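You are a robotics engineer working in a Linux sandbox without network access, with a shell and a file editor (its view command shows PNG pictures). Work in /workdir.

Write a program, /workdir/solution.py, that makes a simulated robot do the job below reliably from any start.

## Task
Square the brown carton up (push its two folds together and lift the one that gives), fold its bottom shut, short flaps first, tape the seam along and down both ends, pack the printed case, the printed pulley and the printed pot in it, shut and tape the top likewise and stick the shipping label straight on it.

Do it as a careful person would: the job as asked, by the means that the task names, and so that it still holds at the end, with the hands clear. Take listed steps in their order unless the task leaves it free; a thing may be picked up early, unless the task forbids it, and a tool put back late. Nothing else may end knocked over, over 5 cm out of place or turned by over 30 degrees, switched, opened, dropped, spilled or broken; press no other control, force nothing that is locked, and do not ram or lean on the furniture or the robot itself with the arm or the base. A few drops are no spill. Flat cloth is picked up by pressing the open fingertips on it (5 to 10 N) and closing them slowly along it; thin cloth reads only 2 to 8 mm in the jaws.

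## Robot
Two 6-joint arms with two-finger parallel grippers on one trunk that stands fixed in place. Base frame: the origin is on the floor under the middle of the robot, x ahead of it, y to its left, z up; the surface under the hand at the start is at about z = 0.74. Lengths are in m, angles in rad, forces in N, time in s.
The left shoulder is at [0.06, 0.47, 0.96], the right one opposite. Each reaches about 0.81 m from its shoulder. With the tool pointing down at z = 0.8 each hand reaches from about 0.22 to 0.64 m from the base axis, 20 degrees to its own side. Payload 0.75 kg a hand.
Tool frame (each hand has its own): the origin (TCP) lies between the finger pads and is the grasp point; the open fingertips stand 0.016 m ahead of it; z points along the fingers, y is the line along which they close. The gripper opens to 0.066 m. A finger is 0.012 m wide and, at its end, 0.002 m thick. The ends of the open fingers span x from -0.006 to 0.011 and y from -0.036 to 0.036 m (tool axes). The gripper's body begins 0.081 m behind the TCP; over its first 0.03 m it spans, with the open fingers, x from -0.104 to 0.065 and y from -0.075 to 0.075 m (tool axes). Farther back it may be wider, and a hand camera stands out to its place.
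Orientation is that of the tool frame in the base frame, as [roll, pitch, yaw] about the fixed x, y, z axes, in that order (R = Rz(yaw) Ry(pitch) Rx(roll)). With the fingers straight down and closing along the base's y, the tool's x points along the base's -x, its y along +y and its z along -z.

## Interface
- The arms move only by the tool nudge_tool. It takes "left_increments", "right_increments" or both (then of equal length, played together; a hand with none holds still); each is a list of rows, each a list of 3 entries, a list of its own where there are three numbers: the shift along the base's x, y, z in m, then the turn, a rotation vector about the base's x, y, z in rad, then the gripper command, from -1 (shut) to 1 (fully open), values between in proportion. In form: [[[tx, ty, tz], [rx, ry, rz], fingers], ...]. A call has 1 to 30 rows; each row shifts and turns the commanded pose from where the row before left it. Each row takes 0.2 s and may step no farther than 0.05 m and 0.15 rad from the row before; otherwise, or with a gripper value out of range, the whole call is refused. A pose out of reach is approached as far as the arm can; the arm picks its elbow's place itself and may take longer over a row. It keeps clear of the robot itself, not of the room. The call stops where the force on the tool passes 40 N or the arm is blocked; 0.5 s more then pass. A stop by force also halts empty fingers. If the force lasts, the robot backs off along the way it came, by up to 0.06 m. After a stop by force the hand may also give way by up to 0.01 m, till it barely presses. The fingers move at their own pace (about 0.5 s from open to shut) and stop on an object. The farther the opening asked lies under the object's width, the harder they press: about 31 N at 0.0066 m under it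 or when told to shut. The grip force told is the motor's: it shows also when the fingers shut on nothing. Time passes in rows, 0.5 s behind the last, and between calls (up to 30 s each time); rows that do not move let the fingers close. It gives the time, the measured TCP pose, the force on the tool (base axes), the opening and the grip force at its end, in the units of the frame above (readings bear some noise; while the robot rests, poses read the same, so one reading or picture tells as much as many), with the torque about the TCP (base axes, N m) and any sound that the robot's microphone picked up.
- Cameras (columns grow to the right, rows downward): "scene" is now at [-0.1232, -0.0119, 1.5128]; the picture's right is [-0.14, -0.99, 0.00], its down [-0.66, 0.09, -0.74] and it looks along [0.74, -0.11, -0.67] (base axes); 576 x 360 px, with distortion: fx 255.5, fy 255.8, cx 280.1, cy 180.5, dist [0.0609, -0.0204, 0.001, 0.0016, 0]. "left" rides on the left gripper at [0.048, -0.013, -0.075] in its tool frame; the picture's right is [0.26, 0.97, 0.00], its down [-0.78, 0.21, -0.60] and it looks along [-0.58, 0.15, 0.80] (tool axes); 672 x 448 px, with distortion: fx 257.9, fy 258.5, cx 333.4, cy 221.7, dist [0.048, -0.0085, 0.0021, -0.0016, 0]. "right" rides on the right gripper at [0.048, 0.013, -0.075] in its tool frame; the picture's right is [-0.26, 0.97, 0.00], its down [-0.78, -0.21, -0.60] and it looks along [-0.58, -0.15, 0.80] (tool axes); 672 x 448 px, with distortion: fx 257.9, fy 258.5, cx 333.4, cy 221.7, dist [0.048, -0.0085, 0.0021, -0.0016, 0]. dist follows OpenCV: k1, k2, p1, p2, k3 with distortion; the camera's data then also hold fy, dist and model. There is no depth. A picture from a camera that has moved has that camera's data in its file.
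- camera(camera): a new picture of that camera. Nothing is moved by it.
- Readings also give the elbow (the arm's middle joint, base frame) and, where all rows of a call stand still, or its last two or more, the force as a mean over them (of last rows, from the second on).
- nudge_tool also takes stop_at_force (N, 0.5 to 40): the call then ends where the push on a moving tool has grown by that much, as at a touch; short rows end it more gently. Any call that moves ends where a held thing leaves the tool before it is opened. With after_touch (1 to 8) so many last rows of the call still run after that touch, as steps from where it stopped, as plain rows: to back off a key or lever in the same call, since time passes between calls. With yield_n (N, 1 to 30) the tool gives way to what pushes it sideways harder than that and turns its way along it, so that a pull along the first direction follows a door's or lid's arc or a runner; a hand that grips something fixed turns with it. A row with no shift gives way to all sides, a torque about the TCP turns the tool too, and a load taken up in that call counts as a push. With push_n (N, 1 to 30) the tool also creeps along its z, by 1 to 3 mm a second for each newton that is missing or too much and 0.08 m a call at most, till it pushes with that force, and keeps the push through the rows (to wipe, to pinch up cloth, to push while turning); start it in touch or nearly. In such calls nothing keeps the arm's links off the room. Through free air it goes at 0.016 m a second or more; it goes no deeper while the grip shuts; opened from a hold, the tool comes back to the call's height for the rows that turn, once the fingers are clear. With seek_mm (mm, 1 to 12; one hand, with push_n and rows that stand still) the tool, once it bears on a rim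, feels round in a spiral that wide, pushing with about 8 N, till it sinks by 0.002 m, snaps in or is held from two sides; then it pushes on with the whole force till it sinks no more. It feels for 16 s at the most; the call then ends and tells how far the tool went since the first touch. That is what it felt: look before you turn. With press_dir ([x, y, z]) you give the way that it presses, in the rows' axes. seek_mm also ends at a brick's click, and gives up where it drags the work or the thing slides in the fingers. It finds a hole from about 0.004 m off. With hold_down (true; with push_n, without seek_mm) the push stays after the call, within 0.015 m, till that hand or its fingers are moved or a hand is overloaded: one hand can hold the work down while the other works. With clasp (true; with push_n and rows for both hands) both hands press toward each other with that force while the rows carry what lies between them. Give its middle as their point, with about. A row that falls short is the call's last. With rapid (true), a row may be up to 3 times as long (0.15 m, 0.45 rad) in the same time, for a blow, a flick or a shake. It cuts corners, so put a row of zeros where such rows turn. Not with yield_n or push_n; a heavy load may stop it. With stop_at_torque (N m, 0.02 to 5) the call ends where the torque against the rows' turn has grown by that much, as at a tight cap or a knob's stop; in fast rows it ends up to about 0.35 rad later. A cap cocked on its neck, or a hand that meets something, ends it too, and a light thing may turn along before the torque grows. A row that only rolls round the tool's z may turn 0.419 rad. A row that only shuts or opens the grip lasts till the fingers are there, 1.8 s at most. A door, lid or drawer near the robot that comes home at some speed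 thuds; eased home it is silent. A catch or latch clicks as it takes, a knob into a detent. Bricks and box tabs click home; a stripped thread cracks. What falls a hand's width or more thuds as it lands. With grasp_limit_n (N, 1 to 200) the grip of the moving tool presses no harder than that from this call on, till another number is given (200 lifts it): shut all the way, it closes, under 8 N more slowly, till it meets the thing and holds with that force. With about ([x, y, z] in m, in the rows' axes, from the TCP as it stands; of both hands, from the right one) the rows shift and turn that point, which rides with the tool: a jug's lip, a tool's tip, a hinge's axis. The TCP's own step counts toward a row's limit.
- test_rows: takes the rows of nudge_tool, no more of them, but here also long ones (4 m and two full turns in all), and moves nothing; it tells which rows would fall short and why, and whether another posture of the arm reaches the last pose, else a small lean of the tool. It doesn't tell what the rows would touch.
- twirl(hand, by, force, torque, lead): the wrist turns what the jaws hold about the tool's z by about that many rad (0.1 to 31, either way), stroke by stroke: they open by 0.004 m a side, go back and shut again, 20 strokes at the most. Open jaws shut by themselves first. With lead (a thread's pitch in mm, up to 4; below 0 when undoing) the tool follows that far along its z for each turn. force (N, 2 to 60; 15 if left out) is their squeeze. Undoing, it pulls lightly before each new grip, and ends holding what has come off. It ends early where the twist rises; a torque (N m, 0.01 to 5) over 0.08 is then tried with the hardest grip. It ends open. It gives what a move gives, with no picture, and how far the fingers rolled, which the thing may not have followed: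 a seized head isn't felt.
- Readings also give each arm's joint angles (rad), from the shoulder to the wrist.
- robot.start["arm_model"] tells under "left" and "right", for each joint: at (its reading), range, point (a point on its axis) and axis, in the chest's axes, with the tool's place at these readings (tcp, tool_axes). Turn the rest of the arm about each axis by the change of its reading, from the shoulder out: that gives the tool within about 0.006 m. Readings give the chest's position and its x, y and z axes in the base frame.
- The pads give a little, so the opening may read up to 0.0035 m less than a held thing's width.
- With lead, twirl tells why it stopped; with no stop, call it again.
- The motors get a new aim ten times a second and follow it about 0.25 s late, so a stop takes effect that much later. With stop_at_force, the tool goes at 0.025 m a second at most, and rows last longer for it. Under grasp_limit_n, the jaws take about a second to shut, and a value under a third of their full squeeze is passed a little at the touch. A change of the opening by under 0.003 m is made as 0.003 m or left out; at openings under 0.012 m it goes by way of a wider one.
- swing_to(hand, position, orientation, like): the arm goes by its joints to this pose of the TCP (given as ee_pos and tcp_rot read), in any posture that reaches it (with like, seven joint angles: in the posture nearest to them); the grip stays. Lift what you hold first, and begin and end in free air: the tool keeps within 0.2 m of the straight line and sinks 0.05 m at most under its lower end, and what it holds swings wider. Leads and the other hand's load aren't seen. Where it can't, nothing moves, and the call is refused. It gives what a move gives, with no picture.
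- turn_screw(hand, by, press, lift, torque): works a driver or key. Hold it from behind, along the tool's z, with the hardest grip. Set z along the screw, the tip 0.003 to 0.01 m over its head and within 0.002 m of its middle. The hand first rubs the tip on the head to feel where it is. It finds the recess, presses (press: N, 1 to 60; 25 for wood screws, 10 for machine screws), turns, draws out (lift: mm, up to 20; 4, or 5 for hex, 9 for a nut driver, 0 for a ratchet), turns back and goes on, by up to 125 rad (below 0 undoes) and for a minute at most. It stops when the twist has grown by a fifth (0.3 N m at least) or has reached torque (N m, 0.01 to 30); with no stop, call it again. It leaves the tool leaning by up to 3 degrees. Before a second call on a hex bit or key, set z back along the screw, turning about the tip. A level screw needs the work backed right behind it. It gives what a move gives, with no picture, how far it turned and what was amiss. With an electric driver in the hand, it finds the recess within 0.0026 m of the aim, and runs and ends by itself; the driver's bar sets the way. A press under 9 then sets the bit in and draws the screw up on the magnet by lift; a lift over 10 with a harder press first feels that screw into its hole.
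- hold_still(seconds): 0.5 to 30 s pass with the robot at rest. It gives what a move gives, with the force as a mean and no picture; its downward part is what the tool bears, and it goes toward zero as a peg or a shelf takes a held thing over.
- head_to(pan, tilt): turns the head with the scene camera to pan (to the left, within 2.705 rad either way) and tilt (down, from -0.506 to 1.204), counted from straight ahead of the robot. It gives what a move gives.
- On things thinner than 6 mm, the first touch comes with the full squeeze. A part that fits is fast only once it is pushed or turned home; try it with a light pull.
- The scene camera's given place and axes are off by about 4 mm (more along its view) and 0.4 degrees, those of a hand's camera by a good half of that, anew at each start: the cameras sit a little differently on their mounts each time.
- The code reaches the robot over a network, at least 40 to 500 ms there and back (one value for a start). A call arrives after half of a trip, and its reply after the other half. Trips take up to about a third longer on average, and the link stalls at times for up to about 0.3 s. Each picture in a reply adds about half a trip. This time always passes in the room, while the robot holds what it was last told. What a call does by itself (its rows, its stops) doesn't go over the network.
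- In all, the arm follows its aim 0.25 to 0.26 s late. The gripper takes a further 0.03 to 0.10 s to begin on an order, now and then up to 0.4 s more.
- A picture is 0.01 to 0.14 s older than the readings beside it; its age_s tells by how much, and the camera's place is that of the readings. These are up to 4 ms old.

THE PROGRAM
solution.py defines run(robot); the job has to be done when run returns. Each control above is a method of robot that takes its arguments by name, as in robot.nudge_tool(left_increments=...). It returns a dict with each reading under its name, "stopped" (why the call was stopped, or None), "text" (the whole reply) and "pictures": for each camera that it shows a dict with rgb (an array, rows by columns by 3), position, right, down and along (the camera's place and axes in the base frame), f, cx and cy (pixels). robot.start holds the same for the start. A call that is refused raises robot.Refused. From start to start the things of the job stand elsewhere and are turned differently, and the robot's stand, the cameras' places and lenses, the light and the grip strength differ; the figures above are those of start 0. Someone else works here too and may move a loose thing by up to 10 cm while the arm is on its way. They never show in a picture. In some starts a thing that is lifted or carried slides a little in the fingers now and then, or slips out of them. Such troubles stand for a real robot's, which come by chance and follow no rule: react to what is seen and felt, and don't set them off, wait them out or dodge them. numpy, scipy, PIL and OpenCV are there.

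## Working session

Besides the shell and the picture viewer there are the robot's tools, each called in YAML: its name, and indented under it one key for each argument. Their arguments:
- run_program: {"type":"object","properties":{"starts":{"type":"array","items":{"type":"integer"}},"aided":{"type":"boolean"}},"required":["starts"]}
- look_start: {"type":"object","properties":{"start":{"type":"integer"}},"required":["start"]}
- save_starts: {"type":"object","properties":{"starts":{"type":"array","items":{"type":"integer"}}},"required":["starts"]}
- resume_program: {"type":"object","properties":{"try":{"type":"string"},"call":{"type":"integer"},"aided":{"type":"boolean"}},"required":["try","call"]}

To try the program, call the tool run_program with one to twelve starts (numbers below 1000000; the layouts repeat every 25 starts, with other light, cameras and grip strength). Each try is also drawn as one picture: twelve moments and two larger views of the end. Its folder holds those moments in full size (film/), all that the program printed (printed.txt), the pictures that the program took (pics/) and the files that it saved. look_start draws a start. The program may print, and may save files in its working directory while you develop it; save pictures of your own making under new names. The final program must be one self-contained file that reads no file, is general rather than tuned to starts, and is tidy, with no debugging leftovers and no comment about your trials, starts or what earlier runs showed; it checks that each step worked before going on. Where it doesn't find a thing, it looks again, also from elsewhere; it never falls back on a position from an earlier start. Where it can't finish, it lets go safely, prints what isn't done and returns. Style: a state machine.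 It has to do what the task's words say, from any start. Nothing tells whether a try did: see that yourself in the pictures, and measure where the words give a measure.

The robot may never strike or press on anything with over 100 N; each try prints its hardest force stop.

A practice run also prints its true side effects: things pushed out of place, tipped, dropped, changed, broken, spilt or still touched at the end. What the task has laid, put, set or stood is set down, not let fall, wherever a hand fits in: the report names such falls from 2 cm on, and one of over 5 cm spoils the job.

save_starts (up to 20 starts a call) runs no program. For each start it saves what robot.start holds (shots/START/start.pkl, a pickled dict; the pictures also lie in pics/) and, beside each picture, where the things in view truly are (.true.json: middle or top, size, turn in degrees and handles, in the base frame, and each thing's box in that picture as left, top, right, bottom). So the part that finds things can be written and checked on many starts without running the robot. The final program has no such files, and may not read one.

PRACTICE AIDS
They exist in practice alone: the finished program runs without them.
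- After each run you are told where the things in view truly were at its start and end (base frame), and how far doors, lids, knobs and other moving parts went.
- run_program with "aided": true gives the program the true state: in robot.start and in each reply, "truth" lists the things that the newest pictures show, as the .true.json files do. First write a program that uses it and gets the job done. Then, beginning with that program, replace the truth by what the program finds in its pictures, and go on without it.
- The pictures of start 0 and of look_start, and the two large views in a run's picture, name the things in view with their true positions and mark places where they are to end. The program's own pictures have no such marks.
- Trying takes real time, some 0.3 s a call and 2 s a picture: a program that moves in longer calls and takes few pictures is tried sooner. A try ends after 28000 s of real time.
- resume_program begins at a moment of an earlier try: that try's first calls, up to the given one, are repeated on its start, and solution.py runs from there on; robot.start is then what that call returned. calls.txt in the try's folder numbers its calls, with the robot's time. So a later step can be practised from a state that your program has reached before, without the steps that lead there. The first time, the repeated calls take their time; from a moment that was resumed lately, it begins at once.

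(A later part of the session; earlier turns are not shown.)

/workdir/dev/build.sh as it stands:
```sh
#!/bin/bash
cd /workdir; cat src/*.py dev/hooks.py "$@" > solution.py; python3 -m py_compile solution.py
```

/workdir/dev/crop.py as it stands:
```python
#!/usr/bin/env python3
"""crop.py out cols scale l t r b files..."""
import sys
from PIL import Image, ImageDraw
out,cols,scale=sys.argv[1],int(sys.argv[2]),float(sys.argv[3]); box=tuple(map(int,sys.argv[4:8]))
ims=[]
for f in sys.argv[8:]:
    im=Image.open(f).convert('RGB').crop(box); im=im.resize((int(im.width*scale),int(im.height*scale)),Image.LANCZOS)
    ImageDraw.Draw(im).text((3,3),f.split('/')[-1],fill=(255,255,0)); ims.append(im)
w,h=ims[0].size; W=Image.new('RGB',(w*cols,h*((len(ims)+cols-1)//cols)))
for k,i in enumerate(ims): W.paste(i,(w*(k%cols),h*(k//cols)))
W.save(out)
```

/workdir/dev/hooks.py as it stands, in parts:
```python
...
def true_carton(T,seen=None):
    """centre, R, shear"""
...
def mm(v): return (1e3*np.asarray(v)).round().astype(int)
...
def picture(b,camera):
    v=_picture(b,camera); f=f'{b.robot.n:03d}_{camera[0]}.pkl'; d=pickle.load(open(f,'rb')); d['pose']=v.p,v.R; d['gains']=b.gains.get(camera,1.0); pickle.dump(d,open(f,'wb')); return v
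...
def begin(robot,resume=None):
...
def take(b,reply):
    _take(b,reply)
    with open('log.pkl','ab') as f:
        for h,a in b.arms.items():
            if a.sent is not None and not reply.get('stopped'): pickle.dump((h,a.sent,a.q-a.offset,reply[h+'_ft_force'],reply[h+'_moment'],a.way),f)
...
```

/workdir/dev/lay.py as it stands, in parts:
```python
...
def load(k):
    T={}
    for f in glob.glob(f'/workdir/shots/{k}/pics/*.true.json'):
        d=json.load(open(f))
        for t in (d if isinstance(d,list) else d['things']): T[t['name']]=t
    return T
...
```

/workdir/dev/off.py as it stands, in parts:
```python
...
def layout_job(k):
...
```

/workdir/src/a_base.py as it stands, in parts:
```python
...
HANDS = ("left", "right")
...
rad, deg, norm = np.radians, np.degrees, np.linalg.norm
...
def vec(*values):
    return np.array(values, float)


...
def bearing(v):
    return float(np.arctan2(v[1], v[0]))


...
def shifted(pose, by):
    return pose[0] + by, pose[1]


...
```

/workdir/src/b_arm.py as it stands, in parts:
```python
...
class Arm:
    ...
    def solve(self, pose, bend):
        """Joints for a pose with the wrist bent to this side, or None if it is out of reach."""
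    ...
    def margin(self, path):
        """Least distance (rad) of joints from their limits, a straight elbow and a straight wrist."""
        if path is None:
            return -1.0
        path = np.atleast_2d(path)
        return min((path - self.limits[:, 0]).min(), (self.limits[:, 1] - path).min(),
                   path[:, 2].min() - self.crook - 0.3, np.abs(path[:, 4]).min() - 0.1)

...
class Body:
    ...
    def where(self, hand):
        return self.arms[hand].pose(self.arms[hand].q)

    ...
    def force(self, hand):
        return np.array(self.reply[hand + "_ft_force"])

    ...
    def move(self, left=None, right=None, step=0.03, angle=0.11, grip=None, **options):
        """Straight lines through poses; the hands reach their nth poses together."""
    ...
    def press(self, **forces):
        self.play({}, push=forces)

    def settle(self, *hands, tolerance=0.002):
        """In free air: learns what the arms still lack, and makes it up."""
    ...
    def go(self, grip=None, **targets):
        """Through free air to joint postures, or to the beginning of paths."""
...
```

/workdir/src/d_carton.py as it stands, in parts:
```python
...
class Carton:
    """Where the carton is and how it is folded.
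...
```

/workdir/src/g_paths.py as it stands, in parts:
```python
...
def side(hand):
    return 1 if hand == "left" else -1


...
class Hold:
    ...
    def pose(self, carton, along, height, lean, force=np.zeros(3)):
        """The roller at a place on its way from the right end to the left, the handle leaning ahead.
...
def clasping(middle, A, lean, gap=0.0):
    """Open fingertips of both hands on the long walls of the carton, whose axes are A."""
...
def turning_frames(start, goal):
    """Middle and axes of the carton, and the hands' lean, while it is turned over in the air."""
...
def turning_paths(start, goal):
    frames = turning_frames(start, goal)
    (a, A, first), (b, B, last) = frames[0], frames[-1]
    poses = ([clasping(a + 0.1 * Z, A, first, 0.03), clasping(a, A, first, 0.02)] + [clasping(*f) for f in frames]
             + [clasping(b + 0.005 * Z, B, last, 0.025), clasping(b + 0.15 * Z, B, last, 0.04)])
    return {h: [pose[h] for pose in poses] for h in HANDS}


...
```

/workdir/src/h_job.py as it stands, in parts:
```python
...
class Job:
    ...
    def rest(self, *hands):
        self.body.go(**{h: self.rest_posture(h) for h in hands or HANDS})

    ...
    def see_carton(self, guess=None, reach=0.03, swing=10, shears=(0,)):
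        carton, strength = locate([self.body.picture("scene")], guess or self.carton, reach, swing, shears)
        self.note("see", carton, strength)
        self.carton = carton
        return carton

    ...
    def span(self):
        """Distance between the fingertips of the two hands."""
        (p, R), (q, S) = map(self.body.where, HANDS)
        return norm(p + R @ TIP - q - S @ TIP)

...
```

resume_program:
  try: "runs/078_start20"
  call: 173
  aided: true

```text
start 20: the program crashed; ended at 345 s after 26 calls; force stops 1, the hardest at 40 N; side effects: carton front bottom is still touched; picture: runs/079_start20/film.png
truly, at the start (base frame, m): brown carton middle [0.434, -0.011, 0.742], turned -108.0 degrees; printed case middle [0.376, 0.247, 0.763], turned -36.0 degrees; brown carton inside top [0.392, 0.003, 0.818], turned -108.0 degrees; printed pulley middle [0.439, 0.317, 0.764], turned -42.0 degrees; printed pot middle [0.502, 0.388, 0.769], turned -42.0 degrees; shipping label middle [0.613, -0.273, 0.815], turned -68.0 degrees; red tape gun middle [0.444, -0.451, 0.769], turned 0.0 degrees; parts board middle [0.439, 0.317, 0.744], turned -42.0 degrees; brown carton left bottom flap middle [0.364, 0.049, 0.748], turned to 0.0 degrees (shut 90.0, open 0.0); brown carton front bottom flap middle [0.35, 0.016, 0.742], turned to 0.0 degrees (shut 90.0, open 0.0); brown carton left wall middle [0.445, 0.022, 0.748], turned to 2.0 degrees (shut 90.0, open 0.0); brown carton left top flap middle [0.526, -0.004, 0.748], turned to 0.0 degrees (shut 90.0, open 0.0); brown carton front top flap middle [0.519, -0.038, 0.742], turned to 0.0 degrees (shut 90.0, open 0.0); brown carton back bottom flap middle [0.304, -0.126,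 0.751], turned to 0.0 degrees (shut 90.0, open 0.0)
truly, at the end (base frame, m): brown carton middle [0.344, -0.064, 0.866], turned -2.0 degrees; printed case middle [0.376, 0.247, 0.763], turned -36.0 degrees; brown carton inside top [0.347, 0.014, 0.909], turned -2.0 degrees; printed pulley middle [0.439, 0.317, 0.764], turned -42.0 degrees; printed pot middle [0.502, 0.388, 0.769], turned -42.0 degrees; shipping label middle [0.613, -0.273, 0.815], turned -68.0 degrees; brown carton front bottom flap middle [0.346, -0.025, 0.916], turned to 90.5 degrees (shut 90.0, open 0.0); brown carton back wall middle [0.356, 0.089, 0.863], turned to 92.2 degrees (shut 90.0, open 0.0); brown carton back bottom flap middle [0.354, 0.052, 0.914], turned to 90.3 degrees (shut 90.0, open 0.0); brown carton left bottom flap middle [0.276, 0.015, 0.909], turned to 94.4 degrees (shut 90.0, open 0.0); brown carton left wall middle [0.238, 0.017, 0.865], turned to 87.8 degrees (shut 90.0, open 0.0); brown carton back top flap middle [0.355, 0.076, 0.776], turned to 17.2 degrees (shut 90.0, open 0.0); brown carton left top flap middle [0.238, 0.015, 0.78], turned to -0.3 degrees (shut 90.0, open 0.0); parts board middle [0.439, 0.317, 0.744], turned -42.0 degrees; leaflet middle [0.798, 0.069, 0.873], turned -106.0 degrees; label feeder middle [0.637, -0.263, 0.777], turned -68.0 degrees
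truly, parts that move: brown carton left bottom flap turns from 90 (shut) to 0 (open) degrees: 0 at the start, 0 to 95.2 on the way, 94.4 at the end; brown carton front bottom flap turns from 90 (shut) to 0 (open) degrees: 0 at the start, 0 to 90.5 on the way, 90.5 at the end; brown carton left wall turns from 90 (shut) to 0 (open) degrees: 2 at the start, 2 to 87.8 on the way, 87.8 at the end; brown carton left top flap turns from 90 (shut) to 0 (open) degrees: 0 at the start, -0.3 to 0 on the way, -0.3 at the end; brown carton front top flap turns from 90 (shut) to 0 (open) degrees: 0 at the start, 0 to 1.4 on the way, 1.1 at the end; brown carton back bottom flap turns from 90 (shut) to 0 (open) degrees: 0 at the start, 0 to 90.4 on the way, 90.3 at the end; brown carton back wall turns from 90 (shut) to 0 (open) degrees: 92.2 at the start, 92.2 to 92.2 on the way, 92.2 at the end; brown carton back top flap turns from 90 (shut) to 0 (open) degrees: 1.7 at the start, 0.6 to 18.5 on the way, 17.2 at the end
#174 see C[397 -74]y-43s88 0.504 
#184 0.166 l:lag[6 3 2] F[26  1 -5] r:lag[-4  0 -3] F[-15 -15   3]  T:[393 -69 867] y-41 s88 u_z0.00 v_z-1.00 B95/?/90/90
#186 0.158 l:lag[-1  2 -9] F[ 6 11 -9] r:lag[-1  1  3] F[ -8 -11  -4]  T:[391 -73 888] y-35 s88 u_z-0.09 v_z-0.98 B95/?/90/90
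#188 0.144 l:lag[-11 -10   6] F[10 -5 -3] r:lag[-6  2 -2] F[-7 -4  3]  T:[348 -28 866] y2 s88 u_z-0.00 v_z-1.00 B94/?/90/90
#190 0.139 l:lag[-13 -11   7] F[-10   5   2] r:lag[-11   7   0] F[2 0 5]  T:[348 -28 866] y2 s88 u_z-0.00 v_z-1.00 B94/?/90/90
#192 0.139 l:lag[-13 -11   4] F[ 3 -2  2] r:lag[-10   7   7] F[ 6  3 -8]  T:[348 -28 866] y2 s88 u_z-0.00 v_z-1.00 B94/?/90/90
#194 0.137 l:lag[-14 -11   2] F[ 9 -4 -6] r:lag[-4  7 13] F[ 0  1 -8]  T:[348 -28 866] y2 s88 u_z-0.00 v_z-1.00 B94/?/90/90
#196 0.138 l:lag[-15 -12   6] F[ 0  1 -6] r:lag[ 6  3 10] F[-8 -3  2]  T:[348 -28 866] y2 s88 u_z-0.00 v_z-1.00 B94/?/90/90
#198 0.129 l:lag[-15 -13  13] F[-13  12   9] r:lag[28  3 54] F[ -4 -17  23]  T:[344   9 864] y1 s88 u_z-0.00 v_z-1.00 B94/?/90/90 T-0/?/?/18
Traceback (most recent call last):
  File "solution.py", line 1577, in run
    j,st=begin(robot,('078_start20',173)); st=steps(j,st,'pack')
                                              ~~~~~^^^^^^^^^^^^^
  File "solution.py", line 1549, in steps
    state=getattr(j,state)(); checkpoint(j,state)
  File "solution.py", line 1446, in turn_over
    body.move(**clasping(middle, A, lean), step=0.015, angle=0.08,
    ~~~~~~~~~^^^^^^^^^^^^^^^^^^^^^^^^^^^^^^^^^^^^^^^^^^^^^^^^^^^^^
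  File "solution.py", line 290, in move
    self.play(paths, grip, **options)
    ~~~~~~~~~^^^^^^^^^^^^^^^^^^^^^^^^
  File "solution.py", line 271, in play
    raise Failed("an arm was stopped: %s" % (self.reply["stopped"] or "out of reach"))
<run_path>.Failed: an arm was stopped: stopped in row 3 (right hand): the force on the tool passed its limit at 40 N (the readings are from after the stop); the commanded pose is now the measured one
```

```bash
cd /workdir; python3 dev/crop.py /tmp/m.png 3 2 150 70 430 280 runs/079_start20/18[468]_s.png 2>&1 || cat dev/crop.py; ls runs/079_start20
```

```text
174_s.pkl
174_s.png
184_s.pkl
184_s.png
186_s.pkl
186_s.png
188_s.pkl
188_s.png
190_s.pkl
190_s.png
192_s.pkl
192_s.png
194_s.pkl
194_s.png
196_s.pkl
196_s.png
198_s.pkl
198_s.png
calls.txt
film
film.png
log.pkl
pics
printed.txt
solution.py
```

View /tmp/m.png

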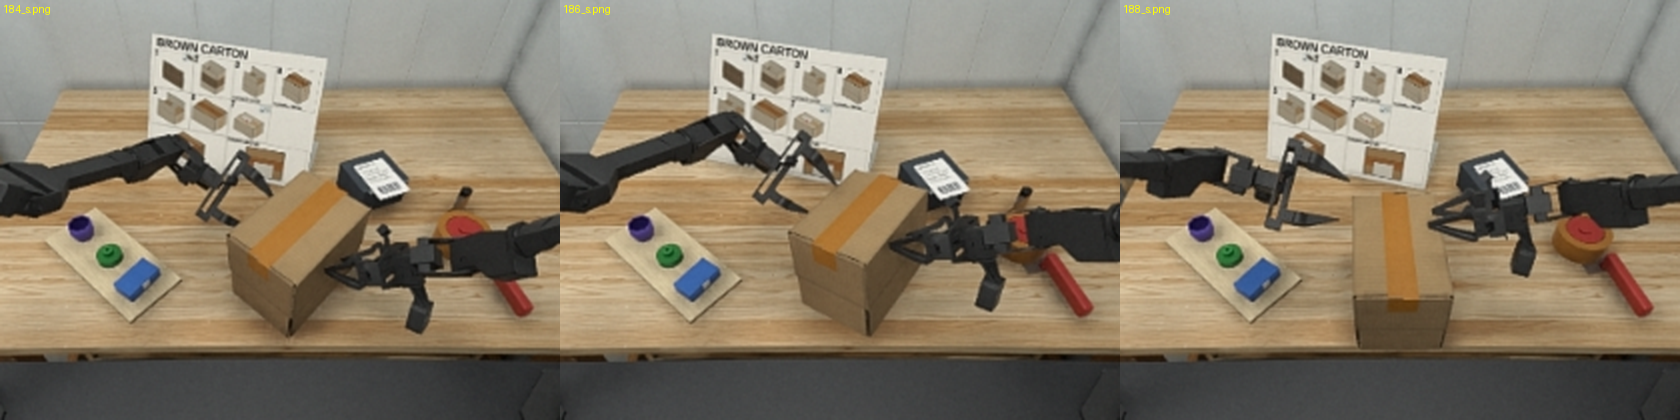

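```bash
cd /workdir; cat >> dev/hooks.py <<'E'
def cshow(j,tag):
    b=j.body; r=b.robot; b.picture('scene'); t=true_carton(r.T,r.seen); o=f'#{r.n} {tag} span{j.span():.3f}'
    if t:
        c,R,th=t; o+=f' c{mm(c)} y{deg(bearing(R[:,0])):.0f} uz{R[2,0]:.2f} wz{R[2,2]:.2f} s{th:.0f}'
        for h in HANDS:
            p,S=b.where(h); o+=f' {h[0]}:'+''.join(str(mm(R.T@(p+S@vec(0.004,y,0.016)-c))) for y in (-0.034,0.034))+f'F{(R.T@b.force(h)).round().astype(int)}'
    print(o)
E
cat > /tmp/x.py <<'E'
def run(robot):
    j,st=begin(robot,('078_start20',173)); self=j; body=j.body
    start = self.see_carton()
    goal = Carton((0.37, 0.05), rad(-35), 1, 90, start.flaps)
    paths = turning_paths(start, goal)
    body.go(grip=dict(left=1, right=1), **paths)
    body.move(**{h: paths[h][1] for h in HANDS})
    body.settle(*HANDS); cshow(j,'near')
    body.move(**{h: paths[h][2] for h in HANDS}, step=0.01); cshow(j,'on')
    m,A,lean=turning_frames(start, goal)[0]
    for dz in (0,0.005,0.01,0.02,0.03,0.05):
        body.move(**clasping(m+dz*Z, A, lean), step=0.005, push={h: -12 * side(h) * A[:, 1] for h in HANDS}); cshow(j,dz)
E
dev/build.sh /tmp/x.py
```

```text
(no output)
```

resume_program:
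  try: "runs/078_start20"
  call: 173
  aided: true

```text
start 20: the program ran to its end; ended at 333 s after 23 calls; force stops 0; side effects: carton is still touched; carton back is still touched; picture: runs/080_start20/film.png
truly, at the start (base frame, m): brown carton middle [0.434, -0.011, 0.742], turned -108.0 degrees; printed case middle [0.376, 0.247, 0.763], turned -36.0 degrees; brown carton inside top [0.392, 0.003, 0.818], turned -108.0 degrees; printed pulley middle [0.439, 0.317, 0.764], turned -42.0 degrees; printed pot middle [0.502, 0.388, 0.769], turned -42.0 degrees; shipping label middle [0.613, -0.273, 0.815], turned -68.0 degrees; red tape gun middle [0.444, -0.451, 0.769], turned 0.0 degrees; parts board middle [0.439, 0.317, 0.744], turned -42.0 degrees; brown carton left bottom flap middle [0.364, 0.049, 0.748], turned to 0.0 degrees (shut 90.0, open 0.0); brown carton front bottom flap middle [0.35, 0.016, 0.742], turned to 0.0 degrees (shut 90.0, open 0.0); brown carton left wall middle [0.445, 0.022, 0.748], turned to 2.0 degrees (shut 90.0, open 0.0); brown carton left top flap middle [0.526, -0.004, 0.748], turned to 0.0 degrees (shut 90.0, open 0.0); brown carton front top flap middle [0.519, -0.038, 0.742], turned to 0.0 degrees (shut 90.0, open 0.0); brown carton back bottom flap middle [0.304, -0.126, 0.751], turned to 0.0 degrees (shut 90.0, open 0.0)
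truly, at the end (base frame, m): brown carton middle [0.351, -0.135, 0.9], turned -33.0 degrees; printed case middle [0.376, 0.247, 0.763], turned -36.0 degrees; brown carton inside top [0.397, -0.064, 0.926], turned -33.0 degrees; printed pulley middle [0.439, 0.317, 0.764], turned -42.0 degrees; printed pot middle [0.502, 0.388, 0.769], turned -42.0 degrees; shipping label middle [0.613, -0.273, 0.815], turned -68.0 degrees; brown carton back bottom flap middle [0.423, -0.034, 0.923], turned to 90.3 degrees (shut 90.0, open 0.0); brown carton front bottom flap middle [0.378, -0.094, 0.941], turned to 90.4 degrees (shut 90.0, open 0.0); brown carton left bottom flap middle [0.337, -0.026, 0.927], turned to 94.2 degrees (shut 90.0, open 0.0); brown carton front top flap middle [0.338, -0.151, 0.814], turned to 0.2 degrees (shut 90.0, open 0.0); brown carton left wall middle [0.299, -0.013, 0.885], turned to 87.8 degrees (shut 90.0, open 0.0); brown carton left top flap middle [0.288, -0.028, 0.802], turned to -0.0 degrees (shut 90.0, open 0.0); label feeder middle [0.637, -0.263, 0.777], turned -68.0 degrees; parts board middle [0.439, 0.317, 0.744], turned -42.0 degrees; leaflet middle [0.798, 0.069, 0.873], turned -106.0 degrees; red tape gun middle [0.444, -0.442, 0.769], turned 11.0 degrees
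truly, parts that move: brown carton left bottom flap turns from 90 (shut) to 0 (open) degrees: 0 at the start, 0 to 95.1 on the way, 94.2 at the end; brown carton front bottom flap turns from 90 (shut) to 0 (open) degrees: 0 at the start, 0 to 90.5 on the way, 90.4 at the end; brown carton left wall turns from 90 (shut) to 0 (open) degrees: 2 at the start, 2 to 87.8 on the way, 87.8 at the end; brown carton left top flap turns from 90 (shut) to 0 (open) degrees: 0 at the start, 0 to 0 on the way, -0 at the end; brown carton front top flap turns from 90 (shut) to 0 (open) degrees: 0 at the start, 0 to 1.4 on the way, 0.2 at the end; brown carton back bottom flap turns from 90 (shut) to 0 (open) degrees: 0 at the start, 0 to 90.4 on the way, 90.3 at the end; brown carton right bottom flap turns from 90 (shut) to 0 (open) degrees: 93.1 at the start, 92.6 to 93.1 on the way, 92.6 at the end; brown carton right wall turns from 90 (shut) to 0 (open) degrees: 87.8 at the start, 87.8 to 87.8 on the way, 87.8 at the end
#174 see C[397 -74]y-43s88 0.501  T:[393 -72 867] y-41 s88 u_z0.00 v_z-1.00 B?/93/90/?
#182 near span0.196 c[393 -70 866] y-41 uz0.00 wz-0.00 s88 l:[ 36 -16  97][-22  18  99]F[16  4  4] r:[-25 -18 -98][ 34  16 -99]F[1 8 1]
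#184 on span0.164 c[394 -69 867] y-42 uz0.00 wz-0.00 s88 l:[ 37 -16  82][-22  18  83]F[20  4  6] r:[-23 -13 -82][ 36  21 -82]F[  0  -2 -13]
#186 0 span0.165 c[394 -68 866] y-41 uz0.00 wz-0.00 s88 l:[ 37 -16  82][-22  18  83]F[ 9  5 20] r:[-28 -12 -82][ 32  21 -82]F[ -1  -4 -26]
#188 0.005 span0.165 c[393 -68 867] y-41 uz-0.00 wz0.00 s88 l:[ 38 -20  82][-21  14  83]F[ 8  6 20] r:[-29 -16 -81][ 31  16 -82]F[  2   9 -18]
#190 0.01 span0.165 c[394 -68 867] y-41 uz0.00 wz0.00 s88 l:[ 38 -25  83][-21   9  83]F[-2  6 19] r:[-29 -21 -82][ 30  11 -82]F[  1   9 -18]
#192 0.02 span0.165 c[394 -67 867] y-41 uz0.00 wz0.01 s88 l:[ 39 -37  83][-20  -3  83]F[ 4  5 19] r:[-30 -33 -82][ 29   0 -82]F[  0   9 -16]
#194 0.03 span0.163 c[394 -68 867] y-40 uz-0.00 wz-0.02 s88 l:[ 39 -48  80][-20 -14  82]F[-2  5 18] r:[-32 -42 -82][ 28  -9 -82]F[  0   9 -15]
#196 0.05 span0.157 c[393 -74 883] y-33 uz-0.02 wz-0.23 s88 l:[ 40 -55  64][-17 -24  83]F[-1  7 19] r:[-41 -37 -81][ 19  -5 -81]F[ -1   8 -16]
```

```bash
cd /workdir; cat > /tmp/x.py <<'E'
def run(robot):
    j,st=begin(robot,('078_start20',173)); self=j; body=j.body
    start = self.see_carton()
    goal = Carton((0.37, 0.05), rad(-35), 1, 90, start.flaps)
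    paths = turning_paths(start, goal)
    body.go(grip=dict(left=1, right=1), **paths)
    body.move(**{h: paths[h][1] for h in HANDS})
    body.settle(*HANDS)
    m,A,lean=turning_frames(start, goal)[0]; m=m-0.01*Z
    for g,lean,F in ((-1,-38,8),(1,-20,8),(0.5,-38,4),(1,-38,20)):
        body.move(**clasping(m, A, lean,0.015),grip=dict(left=g,right=g))
        body.move(**clasping(m, A, lean),step=0.006)
        body.press(**{h: -F * side(h) * A[:, 1] for h in HANDS}); cshow(j,(g,lean,F))
        body.move(**clasping(m+0.025*Z, A, lean), step=0.03); cshow(j,'up'); cshow(j,'up')
        body.move(**clasping(m, A, lean), step=0.01)
        body.move(**clasping(m, A, lean,0.015),push={h:0*Z for h in HANDS})
E
dev/build.sh /tmp/x.py
```

```text
(no output)
```

resume_program:
  try: "runs/078_start20"
  call: 173
  aided: true

```text
start 20: the program ran to its end; ended at 357 s after 44 calls; force stops 0; side effects: none; picture: runs/081_start20/film.png
truly, at the start (base frame, m): brown carton middle [0.434, -0.011, 0.742], turned -108.0 degrees; printed case middle [0.376, 0.247, 0.763], turned -36.0 degrees; brown carton inside top [0.392, 0.003, 0.818], turned -108.0 degrees; printed pulley middle [0.439, 0.317, 0.764], turned -42.0 degrees; printed pot middle [0.502, 0.388, 0.769], turned -42.0 degrees; shipping label middle [0.613, -0.273, 0.815], turned -68.0 degrees; red tape gun middle [0.444, -0.451, 0.769], turned 0.0 degrees; parts board middle [0.439, 0.317, 0.744], turned -42.0 degrees; brown carton left bottom flap middle [0.364, 0.049, 0.748], turned to 0.0 degrees (shut 90.0, open 0.0); brown carton front bottom flap middle [0.35, 0.016, 0.742], turned to 0.0 degrees (shut 90.0, open 0.0); brown carton left wall middle [0.445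, 0.022, 0.748], turned to 2.0 degrees (shut 90.0, open 0.0); brown carton left top flap middle [0.526, -0.004, 0.748], turned to 0.0 degrees (shut 90.0, open 0.0); brown carton front top flap middle [0.519, -0.038, 0.742], turned to 0.0 degrees (shut 90.0, open 0.0); brown carton back bottom flap middle [0.304, -0.126, 0.751], turned to 0.0 degrees (shut 90.0, open 0.0)
truly, at the end (base frame, m): brown carton middle [0.336, -0.13, 0.866], turned -42.0 degrees; printed case middle [0.376, 0.247, 0.763], turned -36.0 degrees; brown carton inside top [0.387, -0.073, 0.911], turned -42.0 degrees; printed pulley middle [0.439, 0.317, 0.764], turned -42.0 degrees; printed pot middle [0.502, 0.388, 0.769], turned -42.0 degrees; shipping label middle [0.613, -0.273, 0.815], turned -68.0 degrees; brown carton front bottom flap middle [0.362, -0.102, 0.917], turned to 90.4 degrees (shut 90.0, open 0.0); brown carton front top flap middle [0.336, -0.13, 0.778], turned to -0.0 degrees (shut 90.0, open 0.0); brown carton back bottom flap middle [0.418, -0.048, 0.917], turned to 90.2 degrees (shut 90.0, open 0.0); brown carton left bottom flap middle [0.334, -0.027, 0.91], turned to 94.2 degrees (shut 90.0, open 0.0); brown carton left wall middle [0.307, 0.0, 0.866], turned to 87.8 degrees (shut 90.0, open 0.0); brown carton right top flap middle [0.472, -0.151, 0.782], turned to -0.0 degrees (shut 90.0, open 0.0); brown carton left top flap middle [0.307, 0.0, 0.782], turned to -0.0 degrees (shut 90.0, open 0.0); red tape gun middle [0.444, -0.442, 0.769], turned 11.0 degrees; parts board middle [0.439, 0.317, 0.744], turned -42.0 degrees; leaflet middle [0.798, 0.069, 0.873], turned -106.0 degrees
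truly, parts that move: brown carton left bottom flap turns from 90 (shut) to 0 (open) degrees: 0 at the start, 0 to 95.1 on the way, 94.2 at the end; brown carton front bottom flap turns from 90 (shut) to 0 (open) degrees: 0 at the start, 0 to 90.5 on the way, 90.4 at the end; brown carton left wall turns from 90 (shut) to 0 (open) degrees: 2 at the start, 2 to 87.8 on the way, 87.8 at the end; brown carton left top flap turns from 90 (shut) to 0 (open) degrees: 0 at the start, 0 to 0 on the way, -0 at the end; brown carton front top flap turns from 90 (shut) to 0 (open) degrees: 0 at the start, 0 to 1.4 on the way, -0 at the end; brown carton back bottom flap turns from 90 (shut) to 0 (open) degrees: 0 at the start, 0 to 90.4 on the way, 90.2 at the end; brown carton right bottom flap turns from 90 (shut) to 0 (open) degrees: 93.1 at the start, 92.6 to 93.1 on the way, 92.6 at the end; brown carton right wall turns from 90 (shut) to 0 (open) degrees: 87.8 at the start, 87.8 to 87.8 on the way, 87.8 at the end
#174 see C[397 -74]y-43s88 0.501  T:[393 -72 867] y-41 s88 u_z0.00 v_z-1.00 B?/93/90/?
#185 (-1, -38, 8) span0.165 c[393 -70 866] y-41 uz0.00 wz-0.00 s88 l:[37 -7 83][-22  27  84]F[16  5 15] r:[-27  -1 -81][ 33  31 -82]F[ -2  -5 -21]
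#187 up span0.164 c[392 -71 868] y-41 uz-0.00 wz0.02 s88 l:[ 37 -29  82][-22   5  82]F[-2  5 13] r:[-28 -27 -81][ 32   7 -83]F[  0   8 -14]
#188 up span0.164 c[392 -71 868] y-41 uz-0.00 wz0.02 s88 l:[ 37 -29  82][-22   5  82]F[-2  5 13] r:[-28 -26 -81][ 32   7 -83]F[  0   8 -14]
#194 (1, -20, 8) span0.164 c[392 -71 866] y-42 uz-0.00 wz-0.00 s88 l:[ 39 -24  82][-19  12  82]F[ 6 -1 13] r:[-31  -1 -80][ 29  33 -80]F[  1  -3 -17]
#196 up span0.163 c[389 -69 873] y-41 uz-0.02 wz0.00 s88 l:[ 41 -23  81][-17  12  82]F[20  6 15] r:[-31 -17 -80][ 29  15 -80]F[ 0 10 -6]
#197 up span0.163 c[389 -68 874] y-41 uz-0.02 wz0.01 s88 l:[ 41 -23  81][-17  12  82]F[20  6 15] r:[-31 -17 -80][ 29  15 -81]F[ 0 10 -6]
#203 (0.5, -38, 4) span0.165 c[392 -69 867] y-41 uz-0.00 wz-0.01 s88 l:[38 -6 83][-21  28  83]F[7 5 9] r:[-25  -2 -82][ 35  31 -82]F[  0  -5 -14]
#205 up span0.164 c[391 -70 866] y-42 uz-0.00 wz-0.00 s88 l:[ 36 -32  82][-23   2  82]F[-2  5  7] r:[-25 -27 -82][ 35   5 -82]F[  1   7 -10]
#206 up span0.164 c[392 -70 866] y-42 uz-0.00 wz-0.00 s88 l:[ 36 -32  81][-23   2  82]F[-2  5  7] r:[-25 -28 -82][ 35   5 -83]F[  1   7 -10]
#212 (1, -38, 20) span0.165 c[393 -67 866] y-40 uz0.00 wz-0.00 s88 l:[40 -9 82][-18  25  83]F[ 8  5 28] r:[-31  -5 -81][ 29  27 -82]F[ -1  -3 -31]
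#214 up span0.166 c[393 -67 867] y-40 uz0.00 wz0.01 s88 l:[ 40 -35  83][-19  -1  84]F[-4  5 25] r:[-32 -27 -81][ 28   5 -82]F[  1   8 -23]
#215 up span0.166 c[394 -66 867] y-40 uz-0.00 wz0.00 s88 l:[ 40 -35  82][-19  -1  83]F[-4  5 25] r:[-32 -27 -82][ 28   5 -82]F[  1   8 -23]
```

```bash
cd /workdir; cat >> dev/hooks.py <<'E'
def resync(j,n):
    b=j.body; b.take(b.robot.start); b.robot.n=n
    for a in b.arms.values(): a.goal=a.q; a.push=np.zeros(3); a.way=np.zeros(6); a.sent=a.pose(a.q-a.offset)
E
cat > /tmp/x.py <<'E'
def run(robot):
    j,st=begin(robot,('078_start20',173)); self=j; body=j.body; resync(j,188)
    body.move(**{h:shifted(body.goal(h),0.05*side(h)*Y) for h in HANDS})
    start = Carton((0.348,-0.028),rad(2),-1)
    m,A,lean=turning_frames(start, start)[0]; m=m-0.01*Z
    body.move(**clasping(m, A, 0,0.025)); body.settle(*HANDS)
    for g,lean,F in ((1,0,8),(1,-15,8),(1,-28,8),(1,-40,8),(1,15,8)):
        body.move(**clasping(m, A, lean,0.015),grip=dict(left=g,right=g))
        body.move(**clasping(m, A, lean),step=0.006)
        body.press(**{h: -F * side(h) * A[:, 1] for h in HANDS}); cshow(j,(g,lean,F))
        body.move(**clasping(m+0.025*Z, A, lean), step=0.03); cshow(j,'up')
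        body.move(**clasping(m-0.012*Z, A, lean), step=0.01); cshow(j,'down')
        body.move(**clasping(m, A, lean,0.015),push={h:0*Z for h in HANDS})
E
dev/build.sh /tmp/x.py
```

```text
(no output)
```

resume_program:
  try: "runs/079_start20"
  call: 188
  aided: true

```text
start 20: the program crashed; ended at 329 s after 1 calls; force stops 0; side effects: none; picture: runs/082_start20/film.png
truly, at the start (base frame, m): brown carton middle [0.434, -0.011, 0.742], turned -108.0 degrees; printed case middle [0.376, 0.247, 0.763], turned -36.0 degrees; brown carton inside top [0.392, 0.003, 0.818], turned -108.0 degrees; printed pulley middle [0.439, 0.317, 0.764], turned -42.0 degrees; printed pot middle [0.502, 0.388, 0.769], turned -42.0 degrees; shipping label middle [0.613, -0.273, 0.815], turned -68.0 degrees; red tape gun middle [0.444, -0.451, 0.769], turned 0.0 degrees; parts board middle [0.439, 0.317, 0.744], turned -42.0 degrees; brown carton left bottom flap middle [0.364, 0.049, 0.748], turned to 0.0 degrees (shut 90.0, open 0.0); brown carton front bottom flap middle [0.35, 0.016, 0.742], turned to 0.0 degrees (shut 90.0, open 0.0); brown carton left wall middle [0.445, 0.022, 0.748], turned to 2.0 degrees (shut 90.0, open 0.0); brown carton left top flap middle [0.526, -0.004, 0.748], turned to 0.0 degrees (shut 90.0, open 0.0); brown carton front top flap middle [0.519, -0.038, 0.742], turned to 0.0 degrees (shut 90.0, open 0.0); brown carton back bottom flap middle [0.304, -0.126, 0.751], turned to 0.0 degrees (shut 90.0, open 0.0)
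truly, at the end (base frame, m): brown carton middle [0.369, -0.116, 0.866], turned 7.0 degrees; printed case middle [0.376, 0.247, 0.763], turned -36.0 degrees; brown carton inside top [0.36, -0.04, 0.911], turned 7.0 degrees; printed pulley middle [0.439, 0.317, 0.764], turned -42.0 degrees; printed pot middle [0.502, 0.388, 0.769], turned -42.0 degrees; shipping label middle [0.613, -0.273, 0.815], turned -68.0 degrees; brown carton front bottom flap middle [0.364, -0.078, 0.917], turned to 90.4 degrees (shut 90.0, open 0.0); brown carton left bottom flap middle [0.289, -0.049, 0.91], turned to 94.4 degrees (shut 90.0, open 0.0); brown carton back bottom flap middle [0.361, -0.001, 0.917], turned to 90.4 degrees (shut 90.0, open 0.0); brown carton right bottom flap middle [0.436, -0.029, 0.912], turned to 92.1 degrees (shut 90.0, open 0.0); brown carton back wall middle [0.356, 0.037, 0.866], turned to 92.2 degrees (shut 90.0, open 0.0); brown carton left wall middle [0.251, -0.052, 0.866], turned to 87.8 degrees (shut 90.0, open 0.0); brown carton front top flap middle [0.369, -0.115, 0.778], turned to 1.4 degrees (shut 90.0, open 0.0); brown carton right wall middle [0.474, -0.026, 0.866], turned to 87.8 degrees (shut 90.0, open 0.0); brown carton back top flap middle [0.356, 0.037, 0.778], turned to 1.1 degrees (shut 90.0, open 0.0); brown carton left top flap middle [0.251, -0.052, 0.782], turned to -0.0 degrees (shut 90.0, open 0.0)
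truly, parts that move: brown carton left bottom flap turns from 90 (shut) to 0 (open) degrees: 0 at the start, 0 to 95.1 on the way, 94.4 at the end; brown carton front bottom flap turns from 90 (shut) to 0 (open) degrees: 0 at the start, 0 to 90.5 on the way, 90.4 at the end; brown carton left wall turns from 90 (shut) to 0 (open) degrees: 2 at the start, 2 to 87.8 on the way, 87.8 at the end; brown carton left top flap turns from 90 (shut) to 0 (open) degrees: 0 at the start, 0 to 0 on the way, -0 at the end; brown carton front top flap turns from 90 (shut) to 0 (open) degrees: 0 at the start, 0 to 1.4 on the way, 1.4 at the end; brown carton back bottom flap turns from 90 (shut) to 0 (open) degrees: 0 at the start, 0 to 90.4 on the way, 90.4 at the end; brown carton right bottom flap turns from 90 (shut) to 0 (open) degrees: 93.1 at the start, 92.1 to 93.1 on the way, 92.1 at the end; brown carton right wall turns from 90 (shut) to 0 (open) degrees: 87.8 at the start, 87.8 to 87.8 on the way, 87.8 at the end
Traceback (most recent call last):
  File "solution.py", line 1591, in run
    body.move(**clasping(m, A, 0,0.025)); body.settle(*HANDS)
    ~~~~~~~~~^^^^^^^^^^^^^^^^^^^^^^^^^^^
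  File "solution.py", line 289, in move
    raise Failed("the %s arm cannot follow its path" % h)
<run_path>.Failed: the left arm cannot follow its path
```

```bash
cd /workdir; cat > /tmp/t11.py <<'E'
exec(open('/workdir/dev/off.py').read())
j=layout_job(20); arms=j.body.arms
for p,y in (((0.348,-0.028),2),((0.36,-0.04),7),((0.393,-0.07),-41),((0.37,-0.02),-25)):
  c=Carton(p,rad(y),-1); m,A,_=turning_frames(c,c)[0]; print(p,y)
  for lean in (15,0,-10,-20,-30,-40):
    P=clasping(m-0.01*Z,A,lean); o=[]
    for h in HANDS:
        q=arms[h].solve(P[h],1); o.append('none' if q is None else f'{arms[h].margin(q):.2f} {q}')
    print('  ',lean,*o)
E
OMP_NUM_THREADS=1 python3 /tmp/t11.py
```

```text
(0.348, -0.028) 2
   15 0.28 [-0.6   0.94  1.88 -2.12  1.63  0.25] 0.33 [0.52 0.89 2.12 2.21 1.72 0.65]
   0 0.46 [-0.63  0.76  2.06 -2.21  1.37  0.26] 0.48 [0.46 0.74 2.11 1.98 1.45 0.78]
   -10 0.58 [-0.67  0.64  2.14 -2.29  1.17  0.26] 0.56 [0.45 0.66 2.08 1.81 1.31 0.93]
   -20 0.68 [-0.73  0.52  2.19 -2.37  0.94  0.25] 0.63 [0.45 0.59 2.01 1.62 1.19 1.11]
   -30 0.59 [-0.8   0.43  2.21 -2.47  0.69  0.24] 0.67 [0.47 0.55 1.93 1.4  1.13 1.32]
   -40 0.32 [-0.88  0.36  2.18 -2.58  0.42  0.28] 0.69 [0.5  0.54 1.83 1.17 1.12 1.54]
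(0.36, -0.04) 7
   15 0.28 [-0.65  0.94  1.89 -2.24  1.61  0.29] 0.31 [0.44 0.91 2.02 2.05 1.7  0.73]
   0 0.47 [-0.69  0.76  2.06 -2.35  1.34  0.3 ] 0.45 [0.39 0.78 2.   1.82 1.47 0.88]
   -10 0.58 [-0.73  0.64  2.14 -2.44  1.13  0.3 ] 0.52 [0.38 0.7  1.95 1.65 1.36 1.02]
   -20 0.51 [-0.79  0.53  2.18 -2.55  0.9   0.3 ] 0.57 [0.39 0.65 1.89 1.47 1.27 1.19]
   -30 0.39 [-0.86  0.44  2.18 -2.67  0.64  0.33] 0.61 [0.42 0.61 1.8  1.27 1.23 1.37]
   -40 0.19 [-0.93  0.38  2.14 -2.87  0.37  0.45] 0.62 [0.45 0.6  1.7  1.07 1.23 1.55]
(0.393, -0.07) -41
   15 none 0.23 [ 1.03  0.89  2.36 -2.83  1.9   0.57]
   0 none -0.03 [ 0.91  0.69  2.48 -3.08  1.61  0.53]
   -10 -0.17 [-0.54  1.39  0.41 -1.4   1.62 -0.8 ] 0.03 [0.83 0.55 2.52 3.03 1.35 0.54]
   -20 0.06 [-0.55  1.16  0.79 -1.3   1.45 -0.67] 0.22 [0.76 0.42 2.51 2.84 1.07 0.62]
   -30 0.21 [-0.58  1.01  0.99 -1.2   1.27 -0.65] 0.48 [0.69 0.32 2.46 2.58 0.8  0.8 ]
   -40 0.33 [-0.61  0.89  1.13 -1.11  1.1  -0.68] 0.51 [0.65 0.26 2.38 2.18 0.61 1.15]
(0.37, -0.02) -25
   15 0.02 [-0.49  1.21  1.13 -1.68  1.78 -0.29] 0.02 [0.9  0.88 2.29 3.04 1.83 0.54]
   0 0.22 [-0.47  1.    1.38 -1.6   1.54 -0.23] 0.26 [0.79 0.7  2.37 2.79 1.5  0.55]
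   -10 0.34 [-0.48  0.88  1.52 -1.57  1.37 -0.22] 0.43 [0.72 0.57 2.38 2.62 1.25 0.63]
   -20 0.46 [-0.5   0.76  1.63 -1.54  1.19 -0.24] 0.64 [0.68 0.47 2.34 2.41 1.01 0.78]
   -30 0.57 [-0.54  0.65  1.72 -1.5   0.99 -0.29] 0.72 [0.65 0.4  2.27 2.12 0.82 1.03]
   -40 0.66 [-0.59  0.56  1.78 -1.44  0.79 -0.38] 0.62 [0.64 0.36 2.17 1.74 0.72 1.39]
```

resume_program:
  try: "runs/079_start20"
  call: 187
  aided: true

```text
start 20: the program crashed; ended at 328 s after 1 calls; force stops 0; side effects: none; picture: runs/083_start20/film.png
truly, at the start (base frame, m): brown carton middle [0.434, -0.011, 0.742], turned -108.0 degrees; printed case middle [0.376, 0.247, 0.763], turned -36.0 degrees; brown carton inside top [0.392, 0.003, 0.818], turned -108.0 degrees; printed pulley middle [0.439, 0.317, 0.764], turned -42.0 degrees; printed pot middle [0.502, 0.388, 0.769], turned -42.0 degrees; shipping label middle [0.613, -0.273, 0.815], turned -68.0 degrees; red tape gun middle [0.444, -0.451, 0.769], turned 0.0 degrees; parts board middle [0.439, 0.317, 0.744], turned -42.0 degrees; brown carton left bottom flap middle [0.364, 0.049, 0.748], turned to 0.0 degrees (shut 90.0, open 0.0); brown carton front bottom flap middle [0.35, 0.016, 0.742], turned to 0.0 degrees (shut 90.0, open 0.0); brown carton left wall middle [0.445, 0.022, 0.748], turned to 2.0 degrees (shut 90.0, open 0.0); brown carton left top flap middle [0.526, -0.004, 0.748], turned to 0.0 degrees (shut 90.0, open 0.0); brown carton front top flap middle [0.519, -0.038, 0.742], turned to 0.0 degrees (shut 90.0, open 0.0); brown carton back bottom flap middle [0.304, -0.126, 0.751], turned to 0.0 degrees (shut 90.0, open 0.0)
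truly, at the end (base frame, m): brown carton middle [0.369, -0.116, 0.866], turned 7.0 degrees; printed case middle [0.376, 0.247, 0.763], turned -36.0 degrees; brown carton inside top [0.36, -0.04, 0.911], turned 7.0 degrees; printed pulley middle [0.439, 0.317, 0.764], turned -42.0 degrees; printed pot middle [0.502, 0.388, 0.769], turned -42.0 degrees; shipping label middle [0.613, -0.273, 0.815], turned -68.0 degrees; brown carton front bottom flap middle [0.364, -0.078, 0.917], turned to 90.4 degrees (shut 90.0, open 0.0); brown carton left bottom flap middle [0.289, -0.049, 0.91], turned to 94.4 degrees (shut 90.0, open 0.0); brown carton back bottom flap middle [0.361, -0.001, 0.917], turned to 90.4 degrees (shut 90.0, open 0.0); brown carton right bottom flap middle [0.436, -0.029, 0.912], turned to 92.1 degrees (shut 90.0, open 0.0); brown carton back wall middle [0.356, 0.037, 0.866], turned to 92.2 degrees (shut 90.0, open 0.0); brown carton left wall middle [0.251, -0.052, 0.866], turned to 87.8 degrees (shut 90.0, open 0.0); brown carton front top flap middle [0.369, -0.115, 0.778], turned to 1.4 degrees (shut 90.0, open 0.0); brown carton right wall middle [0.474, -0.026, 0.866], turned to 87.8 degrees (shut 90.0, open 0.0); brown carton left top flap middle [0.251, -0.052, 0.782], turned to -0.0 degrees (shut 90.0, open 0.0); brown carton back top flap middle [0.356, 0.037, 0.778], turned to 1.1 degrees (shut 90.0, open 0.0)
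truly, parts that move: brown carton left bottom flap turns from 90 (shut) to 0 (open) degrees: 0 at the start, 0 to 95.1 on the way, 94.4 at the end; brown carton front bottom flap turns from 90 (shut) to 0 (open) degrees: 0 at the start, 0 to 90.5 on the way, 90.4 at the end; brown carton left wall turns from 90 (shut) to 0 (open) degrees: 2 at the start, 2 to 87.8 on the way, 87.8 at the end; brown carton left top flap turns from 90 (shut) to 0 (open) degrees: 0 at the start, 0 to 0 on the way, -0 at the end; brown carton front top flap turns from 90 (shut) to 0 (open) degrees: 0 at the start, 0 to 1.4 on the way, 1.4 at the end; brown carton back bottom flap turns from 90 (shut) to 0 (open) degrees: 0 at the start, 0 to 90.4 on the way, 90.4 at the end; brown carton right bottom flap turns from 90 (shut) to 0 (open) degrees: 93.1 at the start, 92.1 to 93.1 on the way, 92.1 at the end; brown carton right wall turns from 90 (shut) to 0 (open) degrees: 87.8 at the start, 87.8 to 87.8 on the way, 87.8 at the end
Traceback (most recent call last):
  File "solution.py", line 1591, in run
    body.move(**clasping(m, A, 0,0.025)); body.settle(*HANDS)
    ~~~~~~~~~^^^^^^^^^^^^^^^^^^^^^^^^^^^
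  File "solution.py", line 289, in move
    raise Failed("the %s arm cannot follow its path" % h)
<run_path>.Failed: the left arm cannot follow its path
```

```bash
cd /workdir; sed -n '170,200p' runs/079_start20/calls.txt | cut -c1-200; tail -3 runs/083_start20/calls.txt | cut -c1-400; python3 - <<'E'
import pickle
f=open('/workdir/runs/083_start20/log.pkl','rb')
try:
    while 1: r=pickle.load(f); print(r[0],r[1][0],r[2])
except EOFError: pass
E
```

```text
170 297.9 s nudge_tool
171 299.6 s nudge_tool
172 305.8 s nudge_tool
173 306.0 s camera
174 306.3 s camera
175 310.6 s swing_to
176 313.7 s swing_to
177 314.8 s nudge_tool
178 316.9 s nudge_tool
179 317.8 s nudge_tool
180 318.7 s nudge_tool
181 319.6 s nudge_tool
182 321.0 s nudge_tool
183 321.9 s nudge_tool
184 322.1 s camera
185 324.0 s nudge_tool
186 324.2 s camera
187 326.7 s nudge_tool
188 326.9 s camera
189 330.2 s nudge_tool
190 330.4 s camera
191 333.6 s nudge_tool
192 333.9 s camera
193 337.2 s nudge_tool
194 337.4 s camera
195 340.5 s nudge_tool
196 340.7 s camera
197 343.4 s nudge_tool
198 343.6 s camera
199 345.1 s nudge_tool
186 324.4 s camera
187 327.0 s nudge_tool
188 328.1 s nudge_tool
left [0.31666784 0.46021801 1.16108436] [-0.532  0.401  1.808  1.597 -1.011  2.618]
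right [ 0.3231056  -0.44782982  1.16842975] [ 0.576  0.218  2.133 -1.328 -0.913 -1.789]
left [0.39804257 0.1249453  0.98235254] [-0.417  0.314  1.908  1.634 -1.114  2.667]
right [ 0.35523933 -0.14983902  0.98089101] [ 0.436  0.161  2.217 -1.414 -1.019 -1.819]
```

```bash
cd /workdir; cat > /tmp/x.py <<'E'
def run(robot):
    j,st=begin(robot,('078_start20',173)); self=j; body=j.body; resync(j,187)
    body.move(**{h:shifted(body.goal(h),0.05*side(h)*Y+0.05*Z) for h in HANDS})
    j.rest(); start=j.see_carton(Carton((0.36,-0.04),rad(5),-1,88,j.carton.flaps))
    m,A,lean=turning_frames(start, start)[0]; m=m-0.01*Z
    body.go(**{h:body.arms[h].solve(p,1) for h,p in clasping(m+0.1*Z,A,-20,0.04).items()})
    body.move(**clasping(m, A, 0,0.025)); body.settle(*HANDS)
    for g,lean,F in ((1,0,8),(1,-15,8),(1,-28,8),(1,-40,8),(1,15,8)):
        body.move(**clasping(m, A, lean,0.015),grip=dict(left=g,right=g))
        body.move(**clasping(m, A, lean),step=0.006)
        body.press(**{h: -F * side(h) * A[:, 1] for h in HANDS}); cshow(j,(g,lean,F))
        body.move(**clasping(m+0.025*Z, A, lean), step=0.03); cshow(j,'up')
        body.move(**clasping(m-0.012*Z, A, lean), step=0.01); cshow(j,'down')
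        body.move(**clasping(m, A, lean,0.015),push={h:0*Z for h in HANDS})
E
dev/build.sh /tmp/x.py
```

```text
(no output)
```

resume_program:
  try: "runs/079_start20"
  call: 187
  aided: true

```text
start 20: the program crashed; ended at 351 s after 12 calls; force stops 1, the hardest at 48 N; side effects: pc goods is still touched; picture: runs/084_start20/film.png
truly, at the start (base frame, m): brown carton middle [0.434, -0.011, 0.742], turned -108.0 degrees; printed case middle [0.376, 0.247, 0.763], turned -36.0 degrees; brown carton inside top [0.392, 0.003, 0.818], turned -108.0 degrees; printed pulley middle [0.439, 0.317, 0.764], turned -42.0 degrees; printed pot middle [0.502, 0.388, 0.769], turned -42.0 degrees; shipping label middle [0.613, -0.273, 0.815], turned -68.0 degrees; red tape gun middle [0.444, -0.451, 0.769], turned 0.0 degrees; parts board middle [0.439, 0.317, 0.744], turned -42.0 degrees; brown carton left bottom flap middle [0.364, 0.049, 0.748], turned to 0.0 degrees (shut 90.0, open 0.0); brown carton front bottom flap middle [0.35, 0.016, 0.742], turned to 0.0 degrees (shut 90.0, open 0.0); brown carton left wall middle [0.445, 0.022, 0.748], turned to 2.0 degrees (shut 90.0, open 0.0); brown carton left top flap middle [0.526, -0.004, 0.748], turned to 0.0 degrees (shut 90.0, open 0.0); brown carton front top flap middle [0.519, -0.038, 0.742], turned to 0.0 degrees (shut 90.0, open 0.0); brown carton back bottom flap middle [0.304, -0.126, 0.751], turned to 0.0 degrees (shut 90.0, open 0.0)
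truly, at the end (base frame, m): brown carton middle [0.369, -0.116, 0.866], turned 7.0 degrees; printed case middle [0.377, 0.251, 0.763], turned -32.0 degrees; brown carton inside top [0.36, -0.04, 0.911], turned 7.0 degrees; printed pulley middle [0.439, 0.317, 0.764], turned -42.0 degrees; printed pot middle [0.502, 0.388, 0.769], turned -42.0 degrees; shipping label middle [0.613, -0.273, 0.815], turned -68.0 degrees; brown carton back wall middle [0.356, 0.037, 0.866], turned to 92.2 degrees (shut 90.0, open 0.0); brown carton front top flap middle [0.369, -0.115, 0.778], turned to 1.4 degrees (shut 90.0, open 0.0); brown carton back top flap middle [0.356, 0.037, 0.778], turned to 1.1 degrees (shut 90.0, open 0.0); brown carton back bottom flap middle [0.361, -0.001, 0.917], turned to 90.4 degrees (shut 90.0, open 0.0); brown carton front bottom flap middle [0.364, -0.078, 0.917], turned to 90.4 degrees (shut 90.0, open 0.0); brown carton left bottom flap middle [0.289, -0.049, 0.91], turned to 94.4 degrees (shut 90.0, open 0.0); brown carton left wall middle [0.251, -0.052, 0.866], turned to 87.8 degrees (shut 90.0, open 0.0); brown carton right wall middle [0.474, -0.026, 0.866], turned to 87.8 degrees (shut 90.0, open 0.0); brown carton left top flap middle [0.251, -0.052, 0.782], turned to -0.0 degrees (shut 90.0, open 0.0); brown carton right top flap middle [0.474, -0.026, 0.782], turned to -0.0 degrees (shut 90.0, open 0.0)
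truly, parts that move: brown carton left bottom flap turns from 90 (shut) to 0 (open) degrees: 0 at the start, 0 to 94.4 on the way, 94.4 at the end; brown carton front bottom flap turns from 90 (shut) to 0 (open) degrees: 0 at the start, 0 to 90.4 on the way, 90.4 at the end; brown carton left wall turns from 90 (shut) to 0 (open) degrees: 2 at the start, 2 to 87.8 on the way, 87.8 at the end; brown carton left top flap turns from 90 (shut) to 0 (open) degrees: 0 at the start, 0 to 0 on the way, -0 at the end; brown carton front top flap turns from 90 (shut) to 0 (open) degrees: 0 at the start, 0 to 1.4 on the way, 1.4 at the end; brown carton back bottom flap turns from 90 (shut) to 0 (open) degrees: 0 at the start, 0 to 90.4 on the way, 90.4 at the end; brown carton back wall turns from 90 (shut) to 0 (open) degrees: 92.2 at the start, 92.2 to 92.2 on the way, 92.2 at the end; brown carton right wall turns from 90 (shut) to 0 (open) degrees: 87.8 at the start, 87.8 to 87.8 on the way, 87.8 at the end
#192 see C[366 -42]y5s88 0.465 
Traceback (most recent call last):
  File "solution.py", line 1594, in run
    body.move(**clasping(m, A, lean,0.015),grip=dict(left=g,right=g))
    ~~~~~~~~~^^^^^^^^^^^^^^^^^^^^^^^^^^^^^^^^^^^^^^^^^^^^^^^^^^^^^^^^
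  File "solution.py", line 290, in move
    self.play(paths, grip, **options)
    ~~~~~~~~~^^^^^^^^^^^^^^^^^^^^^^^^
  File "solution.py", line 271, in play
    raise Failed("an arm was stopped: %s" % (self.reply["stopped"] or "out of reach"))
<run_path>.Failed: an arm was stopped: stopped in row 1 (left hand): the force on the tool passed its limit at 48 N (the readings are from after the stop); the commanded pose is now the measured one
```

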